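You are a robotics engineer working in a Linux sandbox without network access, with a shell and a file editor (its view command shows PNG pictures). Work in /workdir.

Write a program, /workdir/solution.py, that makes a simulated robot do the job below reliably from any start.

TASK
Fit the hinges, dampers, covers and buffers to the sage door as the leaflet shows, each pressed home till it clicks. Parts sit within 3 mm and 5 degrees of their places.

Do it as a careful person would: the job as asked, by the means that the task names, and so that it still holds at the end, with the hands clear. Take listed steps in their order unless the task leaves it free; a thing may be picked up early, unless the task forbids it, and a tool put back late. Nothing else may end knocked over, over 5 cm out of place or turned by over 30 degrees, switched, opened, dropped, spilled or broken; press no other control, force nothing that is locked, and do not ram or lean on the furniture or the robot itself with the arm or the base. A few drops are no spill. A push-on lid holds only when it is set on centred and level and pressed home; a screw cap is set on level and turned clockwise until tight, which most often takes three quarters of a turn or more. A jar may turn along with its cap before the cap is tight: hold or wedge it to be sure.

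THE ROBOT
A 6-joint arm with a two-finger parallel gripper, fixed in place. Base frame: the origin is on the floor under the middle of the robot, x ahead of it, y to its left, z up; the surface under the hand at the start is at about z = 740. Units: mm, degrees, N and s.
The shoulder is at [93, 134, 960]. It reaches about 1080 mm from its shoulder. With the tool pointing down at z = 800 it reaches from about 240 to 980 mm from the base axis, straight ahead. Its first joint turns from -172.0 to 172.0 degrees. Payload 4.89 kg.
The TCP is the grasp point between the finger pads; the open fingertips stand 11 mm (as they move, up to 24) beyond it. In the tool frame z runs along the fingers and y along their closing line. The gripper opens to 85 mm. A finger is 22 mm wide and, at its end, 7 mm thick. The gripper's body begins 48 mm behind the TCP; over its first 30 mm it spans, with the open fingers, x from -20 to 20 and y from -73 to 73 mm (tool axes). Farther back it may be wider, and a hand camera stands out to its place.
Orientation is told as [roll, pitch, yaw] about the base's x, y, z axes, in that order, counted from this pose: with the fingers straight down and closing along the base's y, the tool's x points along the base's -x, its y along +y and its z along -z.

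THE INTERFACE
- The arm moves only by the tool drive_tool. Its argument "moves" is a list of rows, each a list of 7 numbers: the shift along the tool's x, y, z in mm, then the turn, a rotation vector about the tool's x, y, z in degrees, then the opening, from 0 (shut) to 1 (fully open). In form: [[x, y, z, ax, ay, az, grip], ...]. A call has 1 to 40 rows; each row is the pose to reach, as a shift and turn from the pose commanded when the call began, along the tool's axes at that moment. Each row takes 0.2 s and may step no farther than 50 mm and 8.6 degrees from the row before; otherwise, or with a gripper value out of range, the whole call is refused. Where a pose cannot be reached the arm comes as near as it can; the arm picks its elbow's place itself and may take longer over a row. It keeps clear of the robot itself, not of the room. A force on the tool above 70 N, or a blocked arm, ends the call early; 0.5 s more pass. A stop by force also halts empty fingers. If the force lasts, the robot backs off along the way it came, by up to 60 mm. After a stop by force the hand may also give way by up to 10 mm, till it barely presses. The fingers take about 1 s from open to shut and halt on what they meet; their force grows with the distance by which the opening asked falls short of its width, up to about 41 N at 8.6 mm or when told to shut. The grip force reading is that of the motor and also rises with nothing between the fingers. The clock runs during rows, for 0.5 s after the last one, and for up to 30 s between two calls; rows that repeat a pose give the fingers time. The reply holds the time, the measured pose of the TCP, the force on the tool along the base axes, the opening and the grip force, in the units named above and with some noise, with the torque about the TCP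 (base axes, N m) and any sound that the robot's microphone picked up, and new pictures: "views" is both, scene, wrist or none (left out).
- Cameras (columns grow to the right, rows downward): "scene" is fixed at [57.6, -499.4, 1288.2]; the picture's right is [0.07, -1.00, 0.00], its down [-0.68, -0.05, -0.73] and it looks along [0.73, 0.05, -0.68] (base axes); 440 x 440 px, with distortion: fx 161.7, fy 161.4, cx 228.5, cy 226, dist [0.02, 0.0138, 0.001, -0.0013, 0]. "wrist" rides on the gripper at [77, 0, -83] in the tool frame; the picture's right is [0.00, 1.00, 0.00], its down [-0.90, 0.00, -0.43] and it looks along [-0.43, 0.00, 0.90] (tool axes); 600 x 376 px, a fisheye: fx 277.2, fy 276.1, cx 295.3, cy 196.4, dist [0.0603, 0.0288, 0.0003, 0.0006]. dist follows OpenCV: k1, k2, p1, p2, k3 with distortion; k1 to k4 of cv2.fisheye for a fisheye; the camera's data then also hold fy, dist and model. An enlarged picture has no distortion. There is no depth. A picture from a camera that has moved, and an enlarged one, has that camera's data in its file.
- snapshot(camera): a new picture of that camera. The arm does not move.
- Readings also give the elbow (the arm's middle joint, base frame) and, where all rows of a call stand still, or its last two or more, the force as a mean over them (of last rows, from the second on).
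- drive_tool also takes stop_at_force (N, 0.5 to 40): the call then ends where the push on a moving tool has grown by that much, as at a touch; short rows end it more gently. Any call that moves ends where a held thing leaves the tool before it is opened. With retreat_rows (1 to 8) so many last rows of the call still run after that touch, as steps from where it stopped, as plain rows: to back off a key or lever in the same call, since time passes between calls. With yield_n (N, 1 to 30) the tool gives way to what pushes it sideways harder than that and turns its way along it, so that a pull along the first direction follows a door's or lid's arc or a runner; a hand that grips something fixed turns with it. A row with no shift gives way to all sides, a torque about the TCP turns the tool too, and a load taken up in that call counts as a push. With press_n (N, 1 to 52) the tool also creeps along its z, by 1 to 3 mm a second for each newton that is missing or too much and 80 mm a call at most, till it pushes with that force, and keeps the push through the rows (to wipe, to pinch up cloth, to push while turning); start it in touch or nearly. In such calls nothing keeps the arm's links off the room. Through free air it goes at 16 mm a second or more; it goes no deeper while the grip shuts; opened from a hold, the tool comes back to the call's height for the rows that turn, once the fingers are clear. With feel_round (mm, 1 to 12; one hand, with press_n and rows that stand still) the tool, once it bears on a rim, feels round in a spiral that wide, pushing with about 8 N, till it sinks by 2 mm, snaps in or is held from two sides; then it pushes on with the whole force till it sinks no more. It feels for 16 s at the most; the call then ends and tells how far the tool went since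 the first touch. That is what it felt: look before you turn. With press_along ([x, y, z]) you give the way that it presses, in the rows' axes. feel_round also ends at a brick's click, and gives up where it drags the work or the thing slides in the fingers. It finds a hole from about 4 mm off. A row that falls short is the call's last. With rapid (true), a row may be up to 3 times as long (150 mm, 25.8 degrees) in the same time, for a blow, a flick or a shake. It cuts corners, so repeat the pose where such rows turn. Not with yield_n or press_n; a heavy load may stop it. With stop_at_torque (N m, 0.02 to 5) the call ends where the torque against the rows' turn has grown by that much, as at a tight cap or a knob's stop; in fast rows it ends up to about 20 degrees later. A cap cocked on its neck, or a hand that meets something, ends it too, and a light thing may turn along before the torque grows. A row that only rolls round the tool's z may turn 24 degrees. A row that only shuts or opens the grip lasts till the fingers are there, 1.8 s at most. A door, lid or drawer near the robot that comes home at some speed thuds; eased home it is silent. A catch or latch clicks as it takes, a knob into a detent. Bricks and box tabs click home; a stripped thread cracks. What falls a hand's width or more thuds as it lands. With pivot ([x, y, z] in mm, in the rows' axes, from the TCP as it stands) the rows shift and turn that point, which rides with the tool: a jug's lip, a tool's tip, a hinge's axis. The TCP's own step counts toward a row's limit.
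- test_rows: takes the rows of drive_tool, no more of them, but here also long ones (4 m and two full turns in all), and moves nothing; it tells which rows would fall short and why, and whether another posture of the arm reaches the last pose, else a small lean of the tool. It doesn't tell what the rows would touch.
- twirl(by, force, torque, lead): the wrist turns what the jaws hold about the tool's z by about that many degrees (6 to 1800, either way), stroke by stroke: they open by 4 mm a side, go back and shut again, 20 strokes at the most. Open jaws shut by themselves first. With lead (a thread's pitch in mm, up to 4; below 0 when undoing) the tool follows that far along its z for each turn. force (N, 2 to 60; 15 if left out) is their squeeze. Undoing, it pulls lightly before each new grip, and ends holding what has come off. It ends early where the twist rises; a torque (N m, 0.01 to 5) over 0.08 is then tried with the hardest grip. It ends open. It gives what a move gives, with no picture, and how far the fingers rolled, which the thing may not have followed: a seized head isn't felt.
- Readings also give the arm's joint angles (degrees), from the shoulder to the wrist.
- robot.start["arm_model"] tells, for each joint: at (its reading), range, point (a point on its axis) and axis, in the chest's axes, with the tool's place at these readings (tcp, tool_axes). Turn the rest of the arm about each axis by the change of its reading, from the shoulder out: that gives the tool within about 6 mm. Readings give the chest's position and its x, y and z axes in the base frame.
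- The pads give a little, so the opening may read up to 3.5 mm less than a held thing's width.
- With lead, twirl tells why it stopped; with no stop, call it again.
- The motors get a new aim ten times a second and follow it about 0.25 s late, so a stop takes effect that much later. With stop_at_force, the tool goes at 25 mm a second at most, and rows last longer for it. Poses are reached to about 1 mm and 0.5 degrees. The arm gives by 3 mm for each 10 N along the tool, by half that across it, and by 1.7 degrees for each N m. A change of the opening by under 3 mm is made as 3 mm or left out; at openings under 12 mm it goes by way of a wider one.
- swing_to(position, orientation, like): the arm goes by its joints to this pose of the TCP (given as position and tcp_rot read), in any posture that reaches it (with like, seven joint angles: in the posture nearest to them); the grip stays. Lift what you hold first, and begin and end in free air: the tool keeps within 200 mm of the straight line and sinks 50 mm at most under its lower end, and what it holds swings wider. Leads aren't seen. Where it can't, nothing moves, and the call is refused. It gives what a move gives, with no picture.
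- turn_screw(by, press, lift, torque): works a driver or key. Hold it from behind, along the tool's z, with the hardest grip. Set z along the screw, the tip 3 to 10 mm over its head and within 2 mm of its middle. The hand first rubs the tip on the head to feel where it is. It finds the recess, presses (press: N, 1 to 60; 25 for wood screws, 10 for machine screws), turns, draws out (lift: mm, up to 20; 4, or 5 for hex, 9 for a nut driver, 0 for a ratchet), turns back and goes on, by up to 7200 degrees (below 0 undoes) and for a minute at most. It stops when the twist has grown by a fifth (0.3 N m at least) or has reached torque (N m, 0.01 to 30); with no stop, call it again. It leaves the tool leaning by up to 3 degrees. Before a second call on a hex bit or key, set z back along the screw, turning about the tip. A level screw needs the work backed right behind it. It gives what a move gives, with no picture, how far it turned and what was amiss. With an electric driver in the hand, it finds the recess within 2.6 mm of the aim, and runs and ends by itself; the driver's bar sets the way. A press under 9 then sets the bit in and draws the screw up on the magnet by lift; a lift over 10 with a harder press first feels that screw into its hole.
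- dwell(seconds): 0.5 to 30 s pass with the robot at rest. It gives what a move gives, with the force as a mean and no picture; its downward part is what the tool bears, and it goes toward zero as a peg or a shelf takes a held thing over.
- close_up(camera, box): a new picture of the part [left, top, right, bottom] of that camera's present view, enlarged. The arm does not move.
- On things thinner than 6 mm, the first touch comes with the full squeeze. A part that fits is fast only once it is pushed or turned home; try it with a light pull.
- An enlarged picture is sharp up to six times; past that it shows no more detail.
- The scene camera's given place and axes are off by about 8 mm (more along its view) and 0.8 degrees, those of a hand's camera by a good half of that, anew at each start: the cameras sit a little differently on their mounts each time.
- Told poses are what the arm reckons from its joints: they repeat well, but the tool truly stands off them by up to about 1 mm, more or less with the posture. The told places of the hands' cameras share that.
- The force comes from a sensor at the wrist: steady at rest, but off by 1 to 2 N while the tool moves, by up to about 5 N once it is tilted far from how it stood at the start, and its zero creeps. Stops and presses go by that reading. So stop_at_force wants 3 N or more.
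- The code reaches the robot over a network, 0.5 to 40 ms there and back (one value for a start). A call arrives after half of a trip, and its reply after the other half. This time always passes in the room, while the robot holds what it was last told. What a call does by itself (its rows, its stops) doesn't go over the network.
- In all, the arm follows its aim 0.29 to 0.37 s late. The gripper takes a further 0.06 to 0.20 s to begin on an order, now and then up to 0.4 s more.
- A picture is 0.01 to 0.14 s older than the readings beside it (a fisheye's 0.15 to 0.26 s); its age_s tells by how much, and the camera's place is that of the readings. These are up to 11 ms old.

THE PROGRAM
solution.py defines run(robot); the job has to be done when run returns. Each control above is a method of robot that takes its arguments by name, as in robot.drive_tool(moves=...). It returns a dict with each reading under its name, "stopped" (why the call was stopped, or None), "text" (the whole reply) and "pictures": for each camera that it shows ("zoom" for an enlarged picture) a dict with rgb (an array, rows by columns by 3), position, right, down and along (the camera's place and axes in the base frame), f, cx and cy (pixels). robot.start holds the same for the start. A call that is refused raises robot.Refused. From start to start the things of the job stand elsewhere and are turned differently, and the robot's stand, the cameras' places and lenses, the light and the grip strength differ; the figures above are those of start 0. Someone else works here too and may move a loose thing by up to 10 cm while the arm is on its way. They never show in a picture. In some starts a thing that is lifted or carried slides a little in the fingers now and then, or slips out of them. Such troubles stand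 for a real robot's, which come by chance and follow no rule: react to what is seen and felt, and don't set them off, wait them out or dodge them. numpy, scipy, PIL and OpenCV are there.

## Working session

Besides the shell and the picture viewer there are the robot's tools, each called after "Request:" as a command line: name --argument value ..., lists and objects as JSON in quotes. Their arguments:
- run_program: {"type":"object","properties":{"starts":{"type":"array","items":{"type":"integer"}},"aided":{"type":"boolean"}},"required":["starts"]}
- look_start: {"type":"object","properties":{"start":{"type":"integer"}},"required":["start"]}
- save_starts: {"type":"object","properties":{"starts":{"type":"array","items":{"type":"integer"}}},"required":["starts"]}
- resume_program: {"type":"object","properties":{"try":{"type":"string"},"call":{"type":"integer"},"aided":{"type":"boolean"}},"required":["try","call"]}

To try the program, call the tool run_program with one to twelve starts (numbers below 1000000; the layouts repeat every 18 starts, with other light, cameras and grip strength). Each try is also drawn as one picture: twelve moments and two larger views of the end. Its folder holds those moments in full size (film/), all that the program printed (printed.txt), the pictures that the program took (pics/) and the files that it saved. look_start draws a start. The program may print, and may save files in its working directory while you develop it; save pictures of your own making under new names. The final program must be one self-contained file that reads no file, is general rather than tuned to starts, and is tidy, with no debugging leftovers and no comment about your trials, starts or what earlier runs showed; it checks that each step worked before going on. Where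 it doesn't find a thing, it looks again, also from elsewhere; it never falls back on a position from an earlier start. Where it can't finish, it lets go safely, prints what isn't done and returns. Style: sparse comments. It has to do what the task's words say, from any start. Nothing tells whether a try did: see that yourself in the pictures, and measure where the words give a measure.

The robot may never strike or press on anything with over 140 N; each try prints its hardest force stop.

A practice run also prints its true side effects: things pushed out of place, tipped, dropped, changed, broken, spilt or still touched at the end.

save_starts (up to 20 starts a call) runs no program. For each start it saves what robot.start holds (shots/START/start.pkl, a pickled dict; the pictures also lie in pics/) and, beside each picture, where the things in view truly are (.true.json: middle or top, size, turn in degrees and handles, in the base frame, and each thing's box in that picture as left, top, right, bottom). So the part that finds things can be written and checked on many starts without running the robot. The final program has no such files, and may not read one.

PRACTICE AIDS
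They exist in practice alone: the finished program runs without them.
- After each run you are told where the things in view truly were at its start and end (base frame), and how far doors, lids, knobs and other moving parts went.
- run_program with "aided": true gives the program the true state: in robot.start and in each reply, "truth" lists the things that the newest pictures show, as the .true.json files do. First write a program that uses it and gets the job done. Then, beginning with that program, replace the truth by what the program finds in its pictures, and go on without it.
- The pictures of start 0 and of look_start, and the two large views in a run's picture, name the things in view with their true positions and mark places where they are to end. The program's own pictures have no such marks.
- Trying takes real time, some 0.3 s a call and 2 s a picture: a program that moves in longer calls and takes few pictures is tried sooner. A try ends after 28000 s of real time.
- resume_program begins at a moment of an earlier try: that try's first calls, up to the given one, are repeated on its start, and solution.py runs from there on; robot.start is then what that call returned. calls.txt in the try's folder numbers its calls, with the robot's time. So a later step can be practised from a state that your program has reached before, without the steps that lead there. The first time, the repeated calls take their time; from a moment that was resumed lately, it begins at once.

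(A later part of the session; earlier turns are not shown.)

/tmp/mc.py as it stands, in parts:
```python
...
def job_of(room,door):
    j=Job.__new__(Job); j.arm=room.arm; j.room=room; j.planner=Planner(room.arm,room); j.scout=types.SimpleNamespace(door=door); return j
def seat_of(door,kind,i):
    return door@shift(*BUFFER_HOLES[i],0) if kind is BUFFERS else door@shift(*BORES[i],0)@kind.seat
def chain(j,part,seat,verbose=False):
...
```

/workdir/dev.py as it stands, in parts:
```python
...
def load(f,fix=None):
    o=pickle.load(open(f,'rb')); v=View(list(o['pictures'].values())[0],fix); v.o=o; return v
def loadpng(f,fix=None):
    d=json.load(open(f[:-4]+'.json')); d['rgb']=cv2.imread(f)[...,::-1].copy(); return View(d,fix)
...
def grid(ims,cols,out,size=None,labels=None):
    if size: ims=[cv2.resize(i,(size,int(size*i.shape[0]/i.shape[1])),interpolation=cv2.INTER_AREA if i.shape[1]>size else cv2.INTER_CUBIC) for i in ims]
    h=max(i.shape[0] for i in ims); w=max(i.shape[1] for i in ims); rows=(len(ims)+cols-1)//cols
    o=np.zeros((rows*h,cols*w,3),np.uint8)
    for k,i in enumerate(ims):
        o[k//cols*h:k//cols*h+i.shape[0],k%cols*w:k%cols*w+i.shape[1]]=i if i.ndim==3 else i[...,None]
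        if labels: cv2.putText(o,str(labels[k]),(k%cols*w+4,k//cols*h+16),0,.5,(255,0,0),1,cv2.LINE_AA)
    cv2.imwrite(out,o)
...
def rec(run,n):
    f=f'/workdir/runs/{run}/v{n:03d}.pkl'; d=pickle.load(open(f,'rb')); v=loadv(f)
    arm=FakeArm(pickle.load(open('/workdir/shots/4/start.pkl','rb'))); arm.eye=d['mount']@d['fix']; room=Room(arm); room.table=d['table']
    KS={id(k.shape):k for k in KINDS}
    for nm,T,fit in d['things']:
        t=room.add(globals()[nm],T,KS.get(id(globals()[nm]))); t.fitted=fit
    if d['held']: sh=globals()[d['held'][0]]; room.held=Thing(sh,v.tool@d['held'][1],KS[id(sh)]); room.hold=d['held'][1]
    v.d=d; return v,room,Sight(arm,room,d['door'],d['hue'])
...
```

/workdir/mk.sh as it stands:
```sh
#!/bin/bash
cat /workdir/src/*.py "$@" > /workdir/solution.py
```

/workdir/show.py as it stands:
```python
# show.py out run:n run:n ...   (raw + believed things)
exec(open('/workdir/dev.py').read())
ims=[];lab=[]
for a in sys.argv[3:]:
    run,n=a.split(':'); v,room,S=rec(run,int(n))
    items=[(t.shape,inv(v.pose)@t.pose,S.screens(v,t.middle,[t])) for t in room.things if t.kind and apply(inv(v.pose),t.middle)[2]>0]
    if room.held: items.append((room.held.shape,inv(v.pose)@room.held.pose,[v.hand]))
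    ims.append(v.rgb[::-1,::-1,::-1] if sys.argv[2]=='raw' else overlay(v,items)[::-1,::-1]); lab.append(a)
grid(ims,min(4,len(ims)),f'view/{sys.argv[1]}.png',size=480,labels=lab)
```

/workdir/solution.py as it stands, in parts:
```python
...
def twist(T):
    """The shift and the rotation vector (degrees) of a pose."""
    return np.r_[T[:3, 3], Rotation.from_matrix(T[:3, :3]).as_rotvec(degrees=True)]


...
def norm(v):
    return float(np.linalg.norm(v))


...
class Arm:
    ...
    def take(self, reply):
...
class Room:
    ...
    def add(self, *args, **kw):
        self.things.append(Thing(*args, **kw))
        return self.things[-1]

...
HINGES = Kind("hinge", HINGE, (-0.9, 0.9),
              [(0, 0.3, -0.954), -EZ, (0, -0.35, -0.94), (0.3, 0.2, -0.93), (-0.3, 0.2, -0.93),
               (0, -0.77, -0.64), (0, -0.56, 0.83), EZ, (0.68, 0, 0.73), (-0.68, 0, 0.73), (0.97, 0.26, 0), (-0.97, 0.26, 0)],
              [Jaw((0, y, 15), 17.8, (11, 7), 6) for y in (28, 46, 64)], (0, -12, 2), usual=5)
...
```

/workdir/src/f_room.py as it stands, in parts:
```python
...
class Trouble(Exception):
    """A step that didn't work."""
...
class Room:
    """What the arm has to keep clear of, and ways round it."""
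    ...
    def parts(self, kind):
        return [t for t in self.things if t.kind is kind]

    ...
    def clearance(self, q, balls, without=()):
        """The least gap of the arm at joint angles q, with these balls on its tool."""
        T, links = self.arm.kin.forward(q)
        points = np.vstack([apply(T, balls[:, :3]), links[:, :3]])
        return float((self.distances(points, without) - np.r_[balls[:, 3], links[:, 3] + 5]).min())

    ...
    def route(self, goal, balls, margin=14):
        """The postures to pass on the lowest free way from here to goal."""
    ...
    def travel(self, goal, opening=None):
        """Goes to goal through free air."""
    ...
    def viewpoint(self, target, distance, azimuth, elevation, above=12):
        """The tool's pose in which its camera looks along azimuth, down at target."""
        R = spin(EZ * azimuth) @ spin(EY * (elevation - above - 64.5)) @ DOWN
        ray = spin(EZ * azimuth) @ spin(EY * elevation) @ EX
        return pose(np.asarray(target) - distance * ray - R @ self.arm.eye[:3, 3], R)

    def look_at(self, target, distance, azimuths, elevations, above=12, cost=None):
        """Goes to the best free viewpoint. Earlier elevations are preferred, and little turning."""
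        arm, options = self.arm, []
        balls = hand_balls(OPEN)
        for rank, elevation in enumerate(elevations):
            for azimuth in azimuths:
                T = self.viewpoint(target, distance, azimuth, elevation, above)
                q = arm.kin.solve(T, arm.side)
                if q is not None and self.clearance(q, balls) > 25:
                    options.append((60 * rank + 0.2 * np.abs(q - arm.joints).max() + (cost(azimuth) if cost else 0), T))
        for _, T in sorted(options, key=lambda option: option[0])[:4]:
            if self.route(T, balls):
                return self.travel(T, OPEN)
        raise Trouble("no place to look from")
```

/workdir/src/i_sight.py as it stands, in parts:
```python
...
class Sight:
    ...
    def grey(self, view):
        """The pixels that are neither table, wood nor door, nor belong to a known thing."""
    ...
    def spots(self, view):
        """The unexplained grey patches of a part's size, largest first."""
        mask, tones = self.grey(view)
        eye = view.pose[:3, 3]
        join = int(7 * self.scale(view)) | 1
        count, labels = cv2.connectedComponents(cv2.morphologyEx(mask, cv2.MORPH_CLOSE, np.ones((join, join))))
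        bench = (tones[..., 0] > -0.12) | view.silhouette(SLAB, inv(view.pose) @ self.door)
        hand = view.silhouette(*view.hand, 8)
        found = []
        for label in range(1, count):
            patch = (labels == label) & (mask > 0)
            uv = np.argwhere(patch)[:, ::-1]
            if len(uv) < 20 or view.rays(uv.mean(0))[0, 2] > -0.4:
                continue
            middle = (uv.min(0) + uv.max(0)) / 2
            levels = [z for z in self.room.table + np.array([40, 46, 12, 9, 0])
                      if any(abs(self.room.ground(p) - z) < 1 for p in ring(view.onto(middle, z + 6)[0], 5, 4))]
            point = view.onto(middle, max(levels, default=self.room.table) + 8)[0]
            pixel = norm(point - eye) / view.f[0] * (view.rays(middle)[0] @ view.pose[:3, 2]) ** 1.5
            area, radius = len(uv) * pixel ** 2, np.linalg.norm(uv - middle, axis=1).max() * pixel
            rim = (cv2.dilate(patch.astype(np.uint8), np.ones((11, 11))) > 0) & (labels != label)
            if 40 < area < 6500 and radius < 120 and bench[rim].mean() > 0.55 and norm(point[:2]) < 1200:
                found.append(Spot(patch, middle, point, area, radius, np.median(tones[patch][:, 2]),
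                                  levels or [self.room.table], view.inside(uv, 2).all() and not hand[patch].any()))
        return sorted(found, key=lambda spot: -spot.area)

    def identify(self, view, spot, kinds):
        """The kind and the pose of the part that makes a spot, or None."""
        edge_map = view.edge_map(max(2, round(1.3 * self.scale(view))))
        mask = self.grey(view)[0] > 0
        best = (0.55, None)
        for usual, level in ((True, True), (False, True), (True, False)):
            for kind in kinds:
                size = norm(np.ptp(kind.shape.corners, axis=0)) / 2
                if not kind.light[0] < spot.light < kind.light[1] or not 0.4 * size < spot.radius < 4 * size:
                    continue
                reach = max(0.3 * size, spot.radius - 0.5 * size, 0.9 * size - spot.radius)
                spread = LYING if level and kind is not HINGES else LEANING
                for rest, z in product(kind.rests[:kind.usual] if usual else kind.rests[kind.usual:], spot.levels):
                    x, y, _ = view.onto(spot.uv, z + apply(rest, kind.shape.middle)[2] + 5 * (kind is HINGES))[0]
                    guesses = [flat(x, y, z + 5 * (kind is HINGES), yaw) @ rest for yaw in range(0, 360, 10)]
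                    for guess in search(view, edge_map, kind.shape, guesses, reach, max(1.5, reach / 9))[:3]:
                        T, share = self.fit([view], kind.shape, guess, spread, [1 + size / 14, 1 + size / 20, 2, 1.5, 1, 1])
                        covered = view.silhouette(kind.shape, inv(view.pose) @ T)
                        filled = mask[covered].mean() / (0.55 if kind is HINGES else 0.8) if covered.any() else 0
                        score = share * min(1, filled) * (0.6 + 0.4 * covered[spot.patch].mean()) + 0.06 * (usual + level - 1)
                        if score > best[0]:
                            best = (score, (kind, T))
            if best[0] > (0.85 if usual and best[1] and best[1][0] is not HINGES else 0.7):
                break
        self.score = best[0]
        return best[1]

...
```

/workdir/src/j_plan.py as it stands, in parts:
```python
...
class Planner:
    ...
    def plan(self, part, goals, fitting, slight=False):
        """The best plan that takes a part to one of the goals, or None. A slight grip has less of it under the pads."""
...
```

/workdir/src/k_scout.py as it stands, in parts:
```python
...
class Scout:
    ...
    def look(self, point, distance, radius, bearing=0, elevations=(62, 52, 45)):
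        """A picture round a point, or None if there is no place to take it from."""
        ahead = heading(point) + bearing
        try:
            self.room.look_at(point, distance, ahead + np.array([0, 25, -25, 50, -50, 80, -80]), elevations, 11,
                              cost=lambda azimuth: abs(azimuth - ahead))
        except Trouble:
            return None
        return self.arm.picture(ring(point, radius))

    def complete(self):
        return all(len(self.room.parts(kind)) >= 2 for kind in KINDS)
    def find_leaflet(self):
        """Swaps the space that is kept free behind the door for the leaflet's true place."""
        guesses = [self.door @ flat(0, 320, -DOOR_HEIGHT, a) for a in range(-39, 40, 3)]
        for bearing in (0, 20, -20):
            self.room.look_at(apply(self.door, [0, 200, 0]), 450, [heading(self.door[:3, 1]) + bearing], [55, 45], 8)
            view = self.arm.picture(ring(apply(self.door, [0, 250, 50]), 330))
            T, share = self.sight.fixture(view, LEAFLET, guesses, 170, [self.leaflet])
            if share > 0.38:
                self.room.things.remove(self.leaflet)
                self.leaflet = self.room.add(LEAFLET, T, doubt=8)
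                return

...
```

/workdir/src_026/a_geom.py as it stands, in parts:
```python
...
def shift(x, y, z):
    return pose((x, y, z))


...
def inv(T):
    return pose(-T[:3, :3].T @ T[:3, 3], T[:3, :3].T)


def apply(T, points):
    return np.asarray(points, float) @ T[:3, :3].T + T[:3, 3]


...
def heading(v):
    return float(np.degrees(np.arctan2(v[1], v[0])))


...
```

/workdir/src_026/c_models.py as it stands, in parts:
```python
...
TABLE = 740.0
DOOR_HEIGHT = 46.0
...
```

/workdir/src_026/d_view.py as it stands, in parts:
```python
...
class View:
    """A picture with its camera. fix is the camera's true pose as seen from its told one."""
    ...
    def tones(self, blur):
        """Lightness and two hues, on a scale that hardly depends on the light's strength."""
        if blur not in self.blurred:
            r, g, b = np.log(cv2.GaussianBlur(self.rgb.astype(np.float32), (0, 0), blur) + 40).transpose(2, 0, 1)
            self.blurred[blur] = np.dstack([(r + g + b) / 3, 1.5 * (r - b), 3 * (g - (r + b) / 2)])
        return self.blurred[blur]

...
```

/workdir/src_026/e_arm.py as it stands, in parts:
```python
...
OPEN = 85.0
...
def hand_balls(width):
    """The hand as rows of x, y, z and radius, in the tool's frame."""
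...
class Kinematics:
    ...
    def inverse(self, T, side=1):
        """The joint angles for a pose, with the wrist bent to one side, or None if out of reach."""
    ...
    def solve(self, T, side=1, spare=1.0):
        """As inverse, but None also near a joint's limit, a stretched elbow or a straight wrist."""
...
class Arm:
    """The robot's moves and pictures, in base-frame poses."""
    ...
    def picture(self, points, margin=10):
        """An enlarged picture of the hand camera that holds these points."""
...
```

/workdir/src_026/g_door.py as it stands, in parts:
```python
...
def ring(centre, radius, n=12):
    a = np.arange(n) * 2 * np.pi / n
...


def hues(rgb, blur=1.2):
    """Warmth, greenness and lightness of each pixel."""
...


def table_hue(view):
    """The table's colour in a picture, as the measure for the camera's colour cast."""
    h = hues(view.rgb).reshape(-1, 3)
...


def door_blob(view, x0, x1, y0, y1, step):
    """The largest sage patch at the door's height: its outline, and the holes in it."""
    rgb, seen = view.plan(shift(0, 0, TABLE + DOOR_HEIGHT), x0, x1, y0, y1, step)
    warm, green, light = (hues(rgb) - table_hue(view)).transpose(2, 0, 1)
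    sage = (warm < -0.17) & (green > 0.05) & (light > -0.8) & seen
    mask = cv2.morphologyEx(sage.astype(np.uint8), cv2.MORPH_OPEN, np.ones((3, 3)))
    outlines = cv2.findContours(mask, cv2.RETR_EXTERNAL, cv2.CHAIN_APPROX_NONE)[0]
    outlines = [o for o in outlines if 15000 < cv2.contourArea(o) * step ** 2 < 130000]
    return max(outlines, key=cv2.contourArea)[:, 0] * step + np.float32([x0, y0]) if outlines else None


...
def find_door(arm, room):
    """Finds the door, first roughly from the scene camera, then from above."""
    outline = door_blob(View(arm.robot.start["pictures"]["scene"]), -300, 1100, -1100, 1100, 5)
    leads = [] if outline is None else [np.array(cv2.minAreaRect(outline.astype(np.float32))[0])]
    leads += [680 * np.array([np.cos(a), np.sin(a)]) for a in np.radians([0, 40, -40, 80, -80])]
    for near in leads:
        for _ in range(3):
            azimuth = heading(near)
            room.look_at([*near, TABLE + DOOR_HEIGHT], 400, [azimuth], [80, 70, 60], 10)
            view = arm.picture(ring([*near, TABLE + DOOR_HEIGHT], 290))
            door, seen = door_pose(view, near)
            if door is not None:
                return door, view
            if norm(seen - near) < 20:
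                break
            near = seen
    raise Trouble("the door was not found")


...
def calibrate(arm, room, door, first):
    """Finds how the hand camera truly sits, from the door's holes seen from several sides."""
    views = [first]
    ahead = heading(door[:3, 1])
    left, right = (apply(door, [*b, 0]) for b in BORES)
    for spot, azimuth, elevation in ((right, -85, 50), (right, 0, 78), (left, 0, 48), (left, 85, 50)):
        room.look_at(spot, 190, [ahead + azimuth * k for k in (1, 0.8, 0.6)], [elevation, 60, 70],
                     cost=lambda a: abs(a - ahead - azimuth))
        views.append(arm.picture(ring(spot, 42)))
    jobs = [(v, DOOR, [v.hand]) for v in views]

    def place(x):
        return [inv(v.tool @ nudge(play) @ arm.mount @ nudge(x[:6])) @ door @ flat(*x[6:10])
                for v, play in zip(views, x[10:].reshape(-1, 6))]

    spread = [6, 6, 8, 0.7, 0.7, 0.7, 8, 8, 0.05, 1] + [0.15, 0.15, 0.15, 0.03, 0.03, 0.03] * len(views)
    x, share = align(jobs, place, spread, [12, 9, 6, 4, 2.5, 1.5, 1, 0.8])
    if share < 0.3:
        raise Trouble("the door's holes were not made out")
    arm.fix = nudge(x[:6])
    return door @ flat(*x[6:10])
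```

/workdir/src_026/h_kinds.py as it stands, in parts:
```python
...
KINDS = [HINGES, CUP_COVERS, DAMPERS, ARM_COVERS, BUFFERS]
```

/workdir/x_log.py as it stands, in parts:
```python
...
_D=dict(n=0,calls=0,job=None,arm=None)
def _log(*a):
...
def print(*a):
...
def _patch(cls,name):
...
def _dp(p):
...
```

```bash
cd /workdir; export OMP_NUM_THREADS=1; python3 show.py out raw 027_start102:47 027_start102:48 027_start102:49 027_start102:52; cat > /tmp/j3.py <<'E'
exec(open('/workdir/dev.py').read())
st=pickle.load(open('shots/110/start.pkl','rb'))
print(st['position'],st['joint angles'])
v=View(st['pictures']['scene']); o=door_blob(v,-300,1100,-1100,1100,5); print(None if o is None else cv2.minAreaRect(o.astype(np.float32)))
import types
arm=Arm(types.SimpleNamespace(start=st)); room=Room(arm); room.table=TABLE+200
near=np.array(cv2.minAreaRect(o.astype(np.float32))[0])
for el in (80,70,60,50):
    T=room.viewpoint([*near,TABLE+DOOR_HEIGHT],400,heading(near),el,10); q=arm.kin.solve(T,arm.side)
    print(el,T[:3,3],q,arm.kin.inverse(T,1),q is not None and room.clearance(q,hand_balls(OPEN)),q is not None and room.route(T,hand_balls(OPEN)))
rgb,seen=v.plan(shift(0,0,TABLE+DOOR_HEIGHT),-300,1100,-1100,1100,3); cv2.imwrite('view/o2.png',np.hstack([rgb[...,::-1],cv2.resize(v.rgb[...,::-1],(rgb.shape[0],)*2)]))
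E
python3 /tmp/j3.py
```

```text
[392.9, 390.9, 1068.5] [34.5, 1.5, 0.0, 99.5, 100.9, 90.0, 34.5]
((1017.5, -850.0), (400.0, 155.0), 90.0)
80 [1016.67 -849.83 1089.12] None None False False
70 [ 976.28 -816.09 1084.38] None None False False
60 [ 937.14 -783.39 1070.58] None None False False
50 [ 900.43 -752.73 1048.14] None None False False
```

View /workdir/view/out.png

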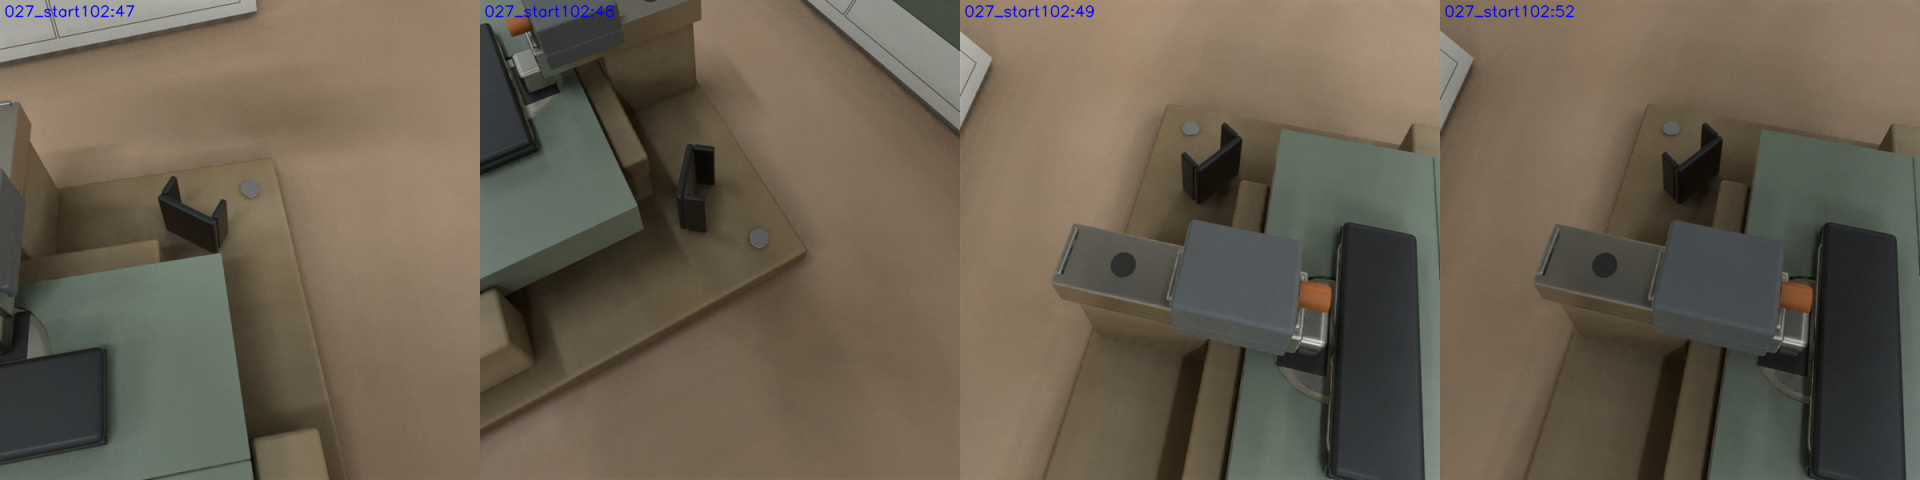

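View /workdir/view/o2.png

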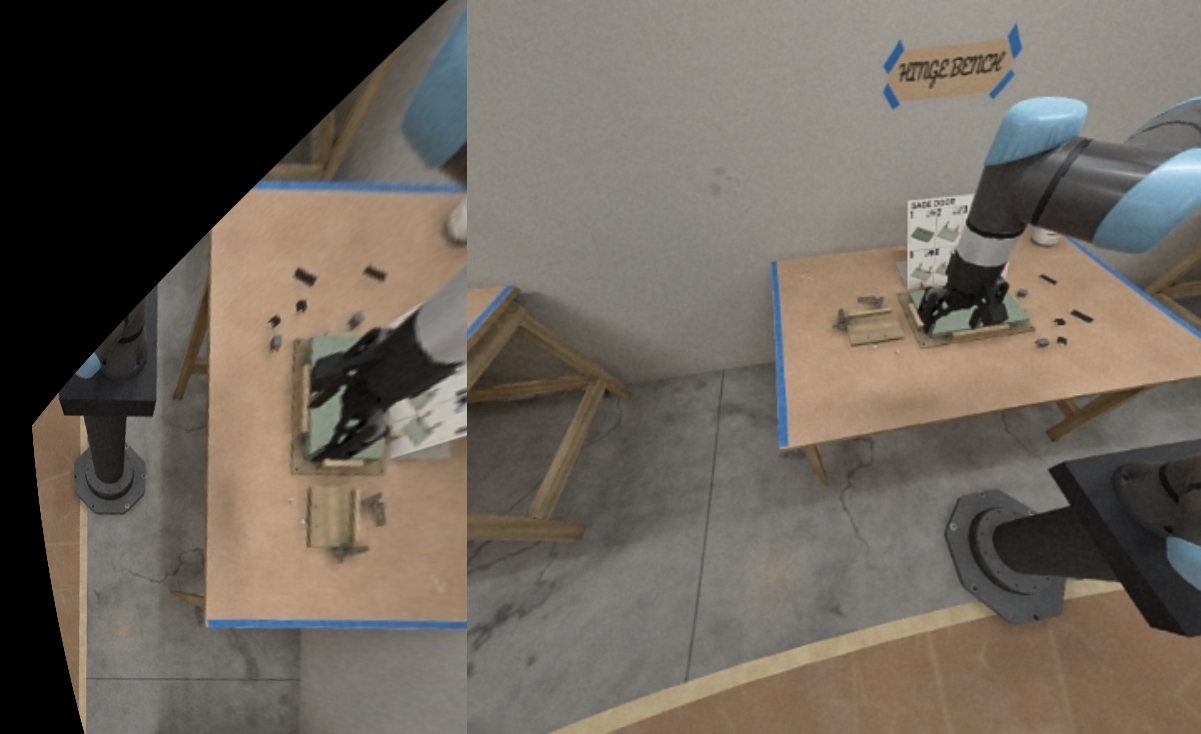

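```bash
cd /workdir; export OMP_NUM_THREADS=1; cat > /tmp/j4.py <<'E'
exec(open('/workdir/dev.py').read())
ims=[]
for a in sys.argv[1:]:
    run,n=a.split(':'); v,room,S=rec(run,int(n)); m,t=S.grey(v)
    ims+=[v.rgb[::-1,::-1,::-1],m[::-1,::-1]*255,np.clip(t[::-1,::-1,0]*400+200,0,255).astype(np.uint8),np.clip(t[::-1,::-1,2]*110+240,0,255).astype(np.uint8)]
    print(S.hue)
    for s in S.spots(v): print(a,int(s.area),int(s.radius),np.percentile(t[s.patch],[10,50,90],axis=0).T.round(2).tolist())
grid(ims,4,'view/out.png',size=440)
E
python3 /tmp/j4.py 027_start102:47 027_start102:48 027_start102:49
```

```text
[0.3  0.01 4.98]
027_start102:47 114 13 [[-0.35, -0.3, -0.15], [-0.01, -0.0, 0.01], [-1.34, -1.03, -0.9]]
[0.3  0.01 4.98]
027_start102:48 156 14 [[-0.17, -0.16, -0.13], [0.09, 0.1, 0.1], [-0.91, -0.76, -0.71]]
027_start102:48 134 12 [[-0.34, -0.27, -0.14], [-0.01, 0.0, 0.02], [-1.82, -1.23, -1.08]]
[0.3  0.01 4.98]
027_start102:49 103 13 [[-0.33, -0.27, -0.14], [-0.01, 0.0, 0.02], [-1.55, -1.16, -1.0]]
```

View /workdir/view/out.png

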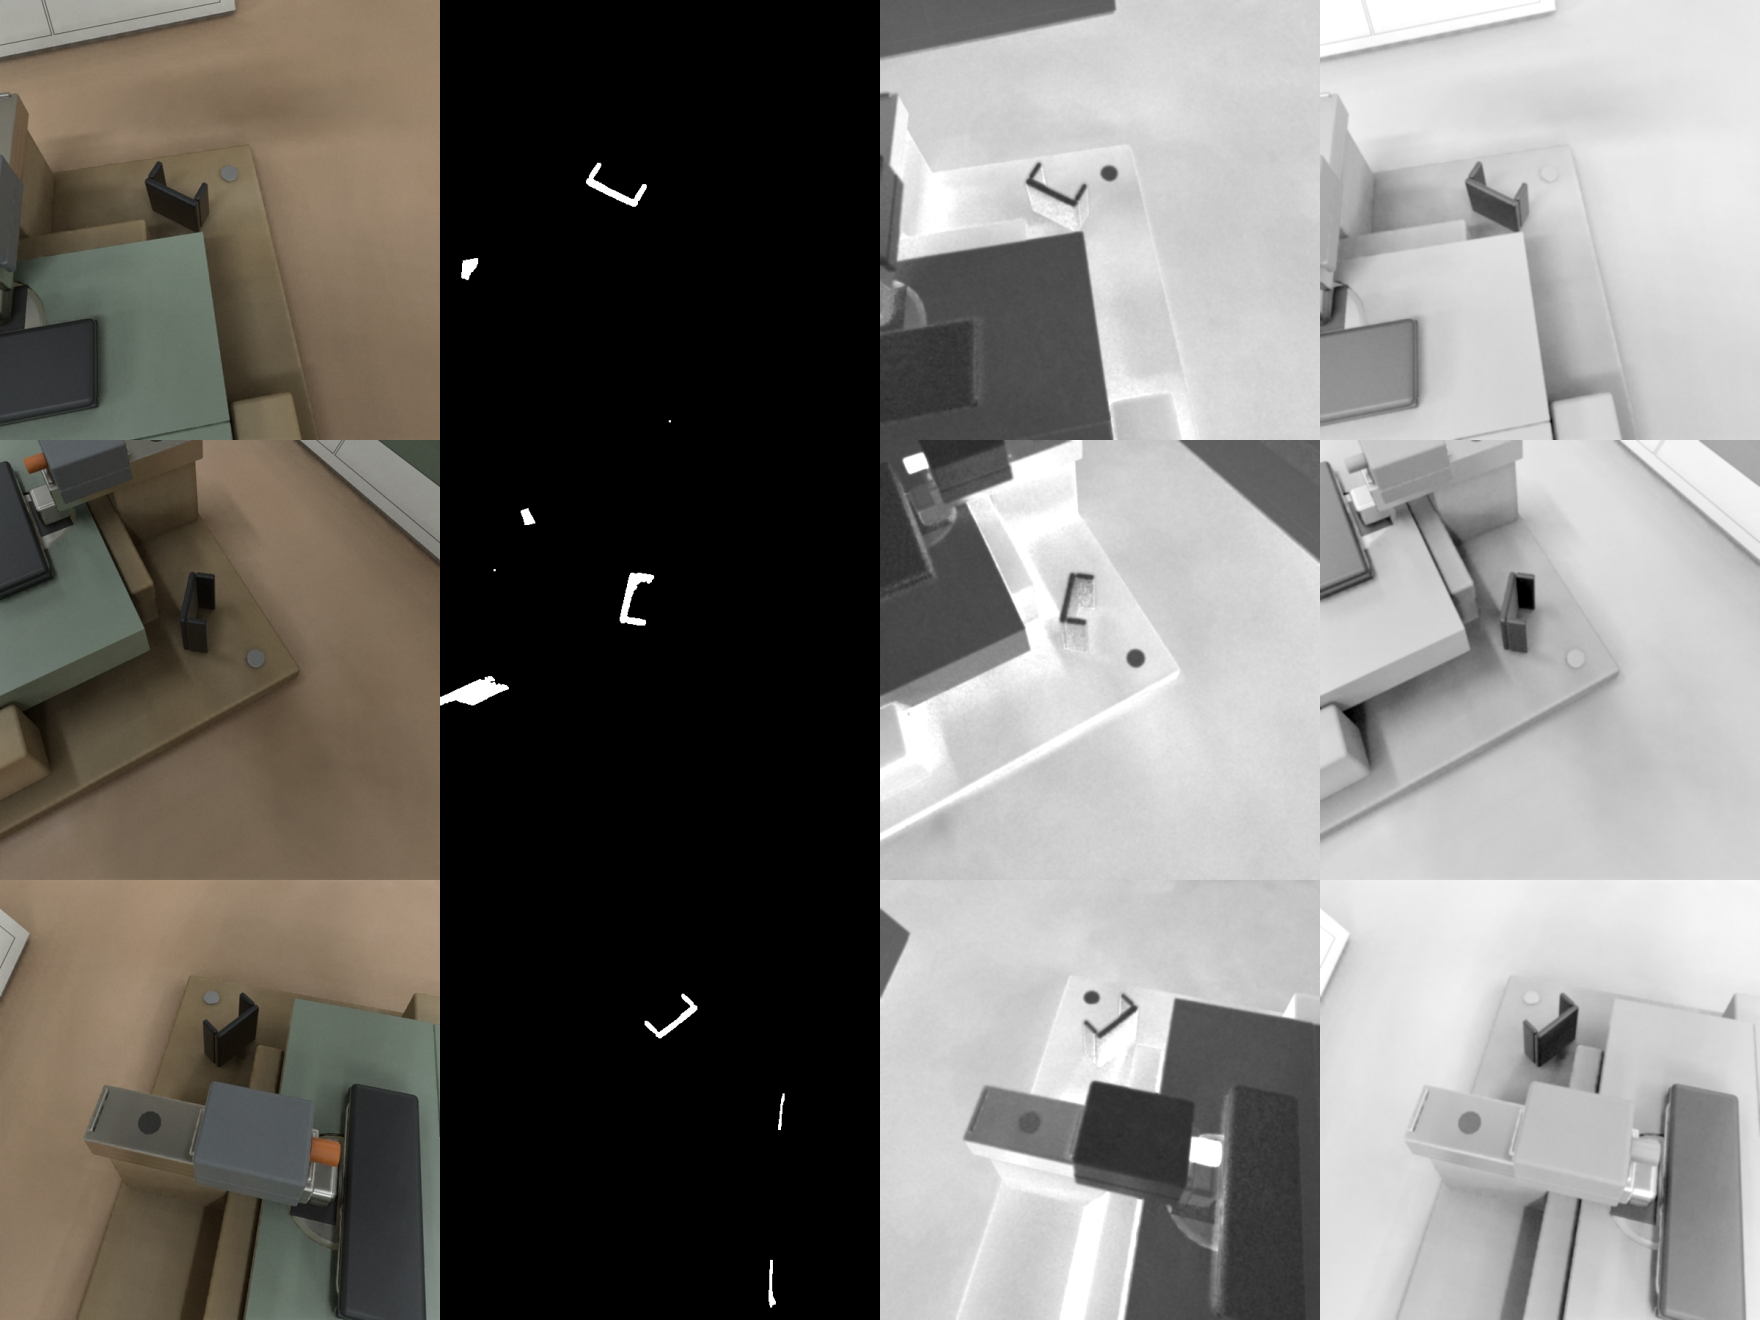

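```bash
cd /workdir; for s in 105 111; do grep -A9 "STOP" runs/027_start$s/log.txt | grep -v "fit \|touch\|push\|STOP\|in hand\|took" | cut -c1-200; done; awk '/===== right damper/,/===== left arm/' runs/027_start103/log.txt | cut -c1-160 | head -40
```

```text
[  83.0 c53 v21] !!! left hinge: the arm was stopped on its way
[  87.2 c56 v21] inspect [-279.7  -98.4  -38. ]
[  92.0 c60 v23]   identify [-304.9 -175.6  -38. ] 2715 60 0.23 -> ('hinge', array([-302.4, -179.4,  -33.1]), array([-0.  ,  0.31, -0.95])) 0.88 2.6s
[  92.0 c60 v23] pick hinge [-302.4 -179.4  -33.1] cost 29 w 17.8 open 38 lean 18/0 [ 0.   28.   33.08]
[ 107.7 c68 v24]   picked True width 17.9 32.0 [ 0.39  0.   -0.15  0.    0.08  0.  ]
--
[ 228.6 c139 v33] !!! right cup cover: the arm was stopped on its way
[ 233.5 c142 v33] inspect [255.3  94.1 -38. ]
[ 235.6 c144 v34]   identify [306.4  77.7 -38. ] 1286 32 -0.87 -> ('cup cover', array([307.6,  82.6, -42. ]), array([ 0., -0., -1.])) 1.06 0.7s
[ 235.6 c144 v34] pick cup cover [307.6  82.6 -42. ] cost 37 w 67.6 open 84 lean 0/0 [ 0.    0.   14.63]
[ 249.4 c152 v35]   picked True width 68.0 30.6 [-0.06  0.    0.32  0.   -0.01  0.  ]
--
[ 486.2 c292 v54] !!! right buffer: the arm was stopped on its way
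[ 490.5 c295 v54] inspect [0.5 1.6 2. ]
[ 492.0 c297 v55]   identify [-19.5 -10.6   2. ] 129 9 0.23 -> ('buffer', array([-19.3,  -8.3,   0.2]), array([1., 0., 0.])) 1.04 0.5s
[ 492.0 c297 v55] pick buffer [-19.3  -8.3   0.2] cost 146 w 12.3 open 32 lean 10/80 [-20.25   0.    15.81]
[ 504.1 c305 v56]   picked True width 12.3 32.1 [ 0.34  0.   -0.21  0.   -0.1   0.  ]
[ 382.9 c242 v51] !!! right buffer: the arm was stopped on its way
[ 387.1 c245 v51] inspect [-237.6 -213.6  -38. ]
[ 390.5 c249 v53] inspect [-131.4  -95.   -38. ]
[ 392.3 c251 v54] inspect [-381.  -248.3  -38. ]
[ 394.3 c253 v55]   identify [-381.5 -248.8  -38. ] 152 8 -0.09 -> ('buffer', array([-381.5, -248.7,  -39.8]), array([ 1., -0.,  0.])) 1.0 0.4s
[ 394.3 c253 v55] pick buffer [-381.5 -248.7  -39.8] cost 0 w 12.3 open 32 lean 0/0 [-20.15   0.     3.1 ]
--
[ 435.6 c277 v57] !!! right buffer: the arm was stopped on its way
[ 439.8 c280 v57] inspect [ 4.  -3.1  2. ]
[ 441.9 c282 v58]   identify [16.1 50.7  2. ] 274 58 -0.74 -> None 0.55 0.3s
[ 441.9 c282 v58]   identify [-39.7   0.5   2. ] 123 8 0.07 -> ('buffer', array([-39.7,   0.7,   0.2]), array([ 1., -0., -0.])) 0.86 0.4s
[ 441.9 c282 v58] pick buffer [-39.7   0.7   0.2] cost 150 w 12.3 open 32 lean 10/80 [-20.25   0.    15.81]
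[ 454.8 c290 v59]   picked True width 12.2 28.6 [-1.07  0.   -0.11 -0.   -0.1   0.  ]
[ 258.8 c158 v38] ===== right damper
[ 258.8 c158 v38] pick damper [ 198.1 -261.6  -35.5] cost 34 w 23.4 open 43 lean 0/0 [ 0.    0.   19.87]
[ 261.5 c160 v39]   fit DAMPER [ 0.72 -0.06  0.02  0.    0.    0.06] 0.99
[ 261.5 c160 v39]   fit DAMPER [-0.71  0.04  0.01  0.   -0.    0.18] 0.82
[ 267.2 c163 v39]   touch -0.19 lat [ 0.35 -0.07] True
[ 267.2 c163 v39]   fit DAMPER [-0.    0.19  0.03  0.    0.    0.05] 0.99
[ 271.8 c166 v39]   picked True width 23.6 43.0 [ 0.56  0.    0.23  0.   -0.11  0.  ]
[ 275.5 c168 v40]   in hand [-0.11 -0.41 -0.01 -0.06 -0.17  0.14] 0.97 free [-0.08 -0.41 -0.06 -0.07 -0.21  0.15] 0.97
[ 275.5 c168 v40]   took [-0.11 -0.41 -0.01 -0.06 -0.17  0.14]
[ 275.5 c168 v40]   fit HINGE [ 0.17 -0.82  0.   -0.    0.   -0.25] 0.82
[ 275.5 c168 v40]   fit HINGE [ 0.21  0.27 -0.    0.    0.   -0.25] 0.68
[ 282.3 c172 v40]   touch 4.55 lat [0.27 0.05] True
[ 284.2 c173 v40]   push 6 [ 0.27 -0.15  4.45] F [ 2.7 -2.9  4.8] w 23.6
[ 286.1 c174 v40]   push 6 [0.26 1.25 4.15] F [-3.3 -1.9  6.5] w 23.6
[ 288.1 c175 v40]   push 6 [-0.33 -0.05  4.45] F [ 4.7 -0.4  5. ] w 23.6
[ 290.0 c176 v40]   push 6 [0.66 0.95 4.15] F [-3.2  2.6  6.6] w 23.6
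[ 291.9 c177 v40]   push 6 [-0.84  1.85  4.55] F [ 2.4 -4.6  4.9] w 23.6
[ 293.8 c178 v40]   push 6 [-0.33 -0.45  4.55] F [8.8 1.9 5.6] w 23.6
[ 295.7 c179 v40]   push 6 [1.67 0.05 4.15] F [-1.9  4.3  6.6] w 23.6
[ 297.0 c180 v40]   push 6 [0.86 0.65 4.25] F [-0.71 -1.43  6.29] w 23.6
[ 297.0 c180 v40] !!! right damper: the damper didn't find its seat
[ 298.4 c181 v40] set down [ 194.  -258.8  -18.5]
[ 307.5 c186 v40]   touch 3.3 lat [-0.   0.3] True
[ 310.3 c188 v40] inspect [ 198.2 -260.9  -38. ]
[ 311.7 c190 v41]   identify [ 193.5 -257.9  -38. ] 767 21 -0.08 -> ('damper', array([ 198.5, -260.6,  -35.5]), array([-0., -0., -1.])) 0.99 0.6s
[ 311.7 c190 v41] pick damper [ 198.5 -260.6  -35.5] cost 49 w 23.4 open 43 lean 0/0 [ 0.    0.   19.87]
[ 316.7 c193 v42]   fit DAMPER [-0.09  0.5   0.02 -0.   -0.   -0.07] 0.97
[ 316.7 c193 v42]   fit DAMPER [ 0.08 -0.45  0.01  0.    0.   -0.11] 0.84
[ 322.5 c196 v42]   touch -0.29 lat [-0.35  0.01] True
[ 322.5 c196 v42]   fit DAMPER [ 0.01 -0.23  0.03 -0.   -0.    0.02] 0.98
[ 327.0 c199 v42]   picked True width 23.6 43.0 [0.57 0.   0.31 0.   0.1  0.  ]
[ 330.6 c201 v43]   in hand [ 0.06 -0.13 -0.05 -0.04 -0.74  0.41] 0.72 free [ 0.81 -0.33 -0.98 -0.05 -0.25  0.09] 0.73
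[ 330.6 c201 v43]   took [ 0.06 -0.13 -0.05 -0.04 -0.74  0.41]
[ 330.6 c201 v43]   fit HINGE [ 0.15  0.36  0.   -0.    0.   -0.  ] 0.8
[ 330.6 c201 v43]   fit HINGE [ 0.15 -0.14  0.   -0.    0.   -0.  ] 0.8
[ 337.6 c205 v43]   touch 1.0 lat [0.24 0.27] True
[ 339.3 c206 v43]    heard  snap
[ 339.3 c206 v43]   push 16 [ 0.34  0.47 -0.3 ] F [-3.14  0.64 12.02] w 23.6
[ 341.0 c207 v43]   push 2 [ 0.34  0.37 -0.2 ] F [-1.23  0.14  3.71] w 23.6
[ 343.8 c210 v44]   fit DAMPER [-0.13 -0.36  0.38 -0.14  0.18  0.09] 0.99
```

```bash
cd /workdir; export OMP_NUM_THREADS=1; python3 - <<'E'
def sub(f,a,b):
    s=open(f).read(); assert s.count(a)==1,(f,a,s.count(a)); open(f,'w').write(s.replace(a,b))
sub('src/f_room.py','''        """Goes to the best free viewpoint. Earlier elevations are preferred, and little turning."""''',
'''        """Goes to the best free viewpoint, if there is one. Earlier elevations are preferred, and little turning."""''')
sub('src/f_room.py','''                return self.travel(T, OPEN)
        raise Trouble("no place to look from")
''','''                self.travel(T, OPEN)
                return True
        return False
''')
sub('src/g_door.py','''            azimuth = heading(near)
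            room.look_at([*near, TABLE + DOOR_HEIGHT], 400, [azimuth], [80, 70, 60], 10)
''','''            if not room.look_at([*near, TABLE + DOOR_HEIGHT], 400, [heading(near)], [80, 70, 60], 10):
                break
''')
sub('src/g_door.py','''        room.look_at(spot, 190, [ahead + azimuth * k for k in (1, 0.8, 0.6)], [elevation, 60, 70],
                     cost=lambda a: abs(a - ahead - azimuth))
        views.append(arm.picture(ring(spot, 42)))
''','''        if room.look_at(spot, 190, [ahead + azimuth * k for k in (1, 0.8, 0.6)], [elevation, 60, 70],
                        cost=lambda a: abs(a - ahead - azimuth)):
            views.append(arm.picture(ring(spot, 42)))
''')
sub('src/g_door.py','    if share < 0.3:\n','    if share < 0.3 or len(views) < 4:\n')
sub('src/k_scout.py','''        try:
            self.room.look_at(point, distance, ahead + np.array([0, 25, -25, 50, -50, 80, -80]), elevations, 11,
                              cost=lambda azimuth: abs(azimuth - ahead))
        except Trouble:
            return None
        return self.arm.picture(ring(point, radius))
''','''        there = self.room.look_at(point, distance, ahead + np.array([0, 25, -25, 50, -50, 80, -80]), elevations, 11,
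                                  cost=lambda azimuth: abs(azimuth - ahead))
        return self.arm.picture(ring(point, radius)) if there else None
''')
sub('src/k_scout.py','''            self.room.look_at(apply(self.door, [0, 200, 0]), 450, [heading(self.door[:3, 1]) + bearing], [55, 45], 8)
''','''            if not self.room.look_at(apply(self.door, [0, 200, 0]), 450, [heading(self.door[:3, 1]) + bearing], [55, 45], 8):
                continue
''')
sub('src/i_sight.py','''        mask = self.grey(view)[0] > 0
''','''        mask, tones = self.grey(view)
        # the sides of a black part take on the colour of the wood round them
        mask = (mask > 0) | (tones[..., 2] < -1)
''')
sub('src/i_sight.py','''                reach = max(0.3 * size, spot.radius - 0.5 * size, 0.9 * size - spot.radius)
''','''                reach = max((0.3 if usual else 0.55) * size, spot.radius - 0.5 * size, 0.9 * size - spot.radius)
''')
E
cat > /tmp/j5.py <<'E'
exec(open('/workdir/dev.py').read())
for a in sys.argv[1:]:
    run,n=a.split(':'); v,room,S=rec(run,int(n)); door=v.d['door']
    for sp in S.spots(v)[:3]:
        t0=time.time(); r=S.identify(v,sp,[k for k in KINDS if sum(t.fitted for t in room.parts(k))<2])
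        print(a,apply(inv(door),sp.point).round(),int(sp.area),r and (r[0].name,apply(inv(door)@r[1],r[0].shape.middle).round(1),-r[1][2,:3].round(2)),round(S.score,2),f'{time.time()-t0:.1f}s')
E
python3 /tmp/j5.py 027_start102:47 027_start102:48 027_start102:49
cat > /tmp/j6.py <<'E'
exec(open('/workdir/dev.py').read())
for f in sorted(glob.glob('runs/02[67]_start*/pics/000_scene.png'))+sorted(glob.glob('shots/*/pics/000_scene.png')):
    v=loadpng(f); o=door_blob(v,-300,1100,-1100,1100,5)
    if o is None: print(f.split('/')[1],None,end='; '); continue
    c=np.array(cv2.minAreaRect(o.astype(np.float32))[0]); rgb,seen=v.plan(shift(0,0,786),-300,1100,-1100,1100,5); h=hues(rgb)-table_hue(v)
    m=cv2.fillPoly(np.zeros(seen.shape,np.uint8),[((o-[-300,-1100])/5).astype(np.int32)],1)>0
    print(f.split('/')[1][-8:],c.round(),np.median(h[m],0)[:2],end='; ')
E
python3 /tmp/j6.py
```

```text
027_start102:47 [172. 145. -29.] 114 ('arm cover', array([172.6, 135.6, -23.3]), array([0., 1., 0.])) 0.89 0.9s
027_start102:48 [165.  62. -38.] 156 None 0.55 0.9s
027_start102:48 [163. 139. -29.] 134 ('arm cover', array([173. , 135.3, -23.3]), array([-0.,  1., -0.])) 0.58 0.9s
027_start102:49 [185. 138. -29.] 103 ('arm cover', array([173.4, 135.4, -23.4]), array([-0.,  1.,  0.])) 0.92 0.8s
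6_start1 [480. 490.] [-0.33  0.07]; _start12 [800.  57.] [-0.32  0.09]; _start14 [720. 107.] [-0.32  0.09]; _start15 [730.  20.] [-0.31  0.09]; _start16 [742. 138.] [-0.32  0.09]; _start17 [680.  17.] [-0.32  0.09]; 6_start5 [785.  90.] [-0.3   0.08]; 6_start8 [525. 603.] [-0.32  0.09]; start100 [685. -78.] [-0.3   0.08]; start101 [483. 542.] [-0.33  0.07]; start102 [781.  42.] [-0.32  0.09]; start103 [695. 140.] [-0.31  0.09]; start104 [738. 102.] [-0.3   0.09]; start105 [740.  10.] [-0.31  0.08]; start106 [730. 160.] [-0.31  0.09]; start107 [687.  16.] [-0.32  0.09]; start108 [505. 575.] [-0.75  0.06]; start109 [478. 484.] [-0.33  0.08]; start110 [1018. -850.] [-0.72  0.06]; start111 [698. 191.] [-0.31  0.09]; 0 [ 561. -546.] [-0.31  0.08]; 1 [480. 490.] [-0.33  0.07]; 10 [695. -88.] [-0.32  0.09]; 11 [474. 554.] [-0.24  0.08]; 110 [1018. -850.] [-0.72  0.06]; 12 [800.  57.] [-0.32  0.09]; 13 [700. 160.] [-0.31  0.09]; 14 [720. 107.] [-0.32  0.09]; 15 [730.  20.] [-0.31  0.09]; 16 [742. 138.] [-0.32  0.09]; 17 [680.  17.] [-0.32  0.09]; 18 [ 562. -550.] [-0.33  0.08]; 19 [488. 490.] [-0.33  0.08]; 2 [738.  88.] [-0.32  0.09]; 21 [712. 197.] [-0.31  0.08]; 22 [662. 160.] [-0.31  0.08]; 26 [511. 576.] [-0.32  0.09]; 3 [688. 206.] [-0.31  0.08]; 30 [770.  37.] [-0.31  0.09]; 4 [698. 142.] [-0.31  0.08]; 40 [688. 133.] [-0.33  0.09]; 5 [785.  90.] [-0.3   0.08]; 6 [678. 110.] [-0.31  0.09]; 7 [665.  95.] [-0.32  0.09]; 8 [525. 603.] [-0.32  0.09]; 9 [728.  95.] [-0.31  0.09]; 
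```

```bash
cd /workdir; export OMP_NUM_THREADS=1; sed -i 's/sage = (warm < -0.17) & (green > 0.05)/sage = (-0.55 < warm) \& (warm < -0.17) \& (green > 0.05)/' src/g_door.py; grep -n "sage =" src/g_door.py
cat > /tmp/j7.py <<'E'
__name__='x'
exec(open('/tmp/mc.py').read())
for a in sys.argv[1:]:
    run,n,side=a.split(':'); v,room,S=rec(run,int(n)); door=v.d['door']
    r=S.identify(v,S.spots(v)[0],[k for k in KINDS if sum(t.fitted for t in room.parts(k))<2]); j=job_of(room,door)
    part=room.add(r[0].shape,r[1],r[0]); print(a,chain(j,part,seat_of(door,r[0],int(side))))
E
python3 /tmp/j7.py 027_start102:47:1
cat > x_drop.py <<'E'


# ---- dev only: lets go of carried parts on purpose, to practise finding them again
_R=dict(rng=None,done=set(),key=None,armed=False)
@_patch(Job,'fit')
def _(old,self,kind,side):
    _R['key']=(kind.name,side); return old(self,kind,side)
@_patch(Room,'travel')
def _(old,self,goal,opening=None):
    if _R['rng'] is None: _R['rng']=np.random.default_rng(int(abs(self.arm.robot.start['position'][0])*10))
    far=norm(goal[:3,3]-self.arm.tool[:3,3])>60
    if self.held and far and _R['key'] not in _R['done']:
        _R['done'].add(_R['key']); _R['armed']=_R['rng'].random()<(0.5 if self.held.kind is HINGES else 0.9)
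    return old(self,goal,opening)
@_patch(Arm,'drive')
def _(old,self,poses,opening=None,**o):
    if not _R['armed']: return old(self,poses,opening,**o)
    _R['armed']=False; cut=int(_R['rng'].integers(1,max(2,len(poses)-3))); poses=poses[:cut+3]; back=inv(self.aim)
    rows=[[*map(float,twist(back@T)),(0 if k<cut else min(85,self.width+14))/OPEN] for k,T in enumerate(poses)]
    _D['calls']+=1; self.take(self.robot.drive_tool(moves=rows)); self.aim=self.tool
    _log('DROP',_D['room'].held.kind.name,'at',_dp(self.tool[:3,3]),'row',cut)
    old(self,[self.aim]*3,min(85,self.width+14)); old(self,[self.aim]*3,0); self.stopped='test drop'
    return False
E
./mk.sh x_log.py x_drop.py; python3 -c "import ast;ast.parse(open('solution.py').read())"
```

```text
25:    sage = (-0.55 < warm) & (warm < -0.17) & (green > 0.05) & (light > -0.8) & seen
027_start102:47:1 (True, ['stage[w23.4 0/0 c33 2s]', 'stage[w23.4 0/0 c22 2s]', 'stage[w23.4 60/30 c80 2s]', 'fit[w23.4 0/0 c37 0s]'])
```

```bash
cd /workdir; sed -i "s/    if self.held and far and _R\['key'\]/    if 'truth' in self.arm.robot.start and self.held and far and _R['key']/" x_drop.py; grep -n "truth" x_drop.py; ./mk.sh x_log.py x_drop.py
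```

```text
12:    if 'truth' in self.arm.robot.start and self.held and far and _R['key'] not in _R['done']:
```

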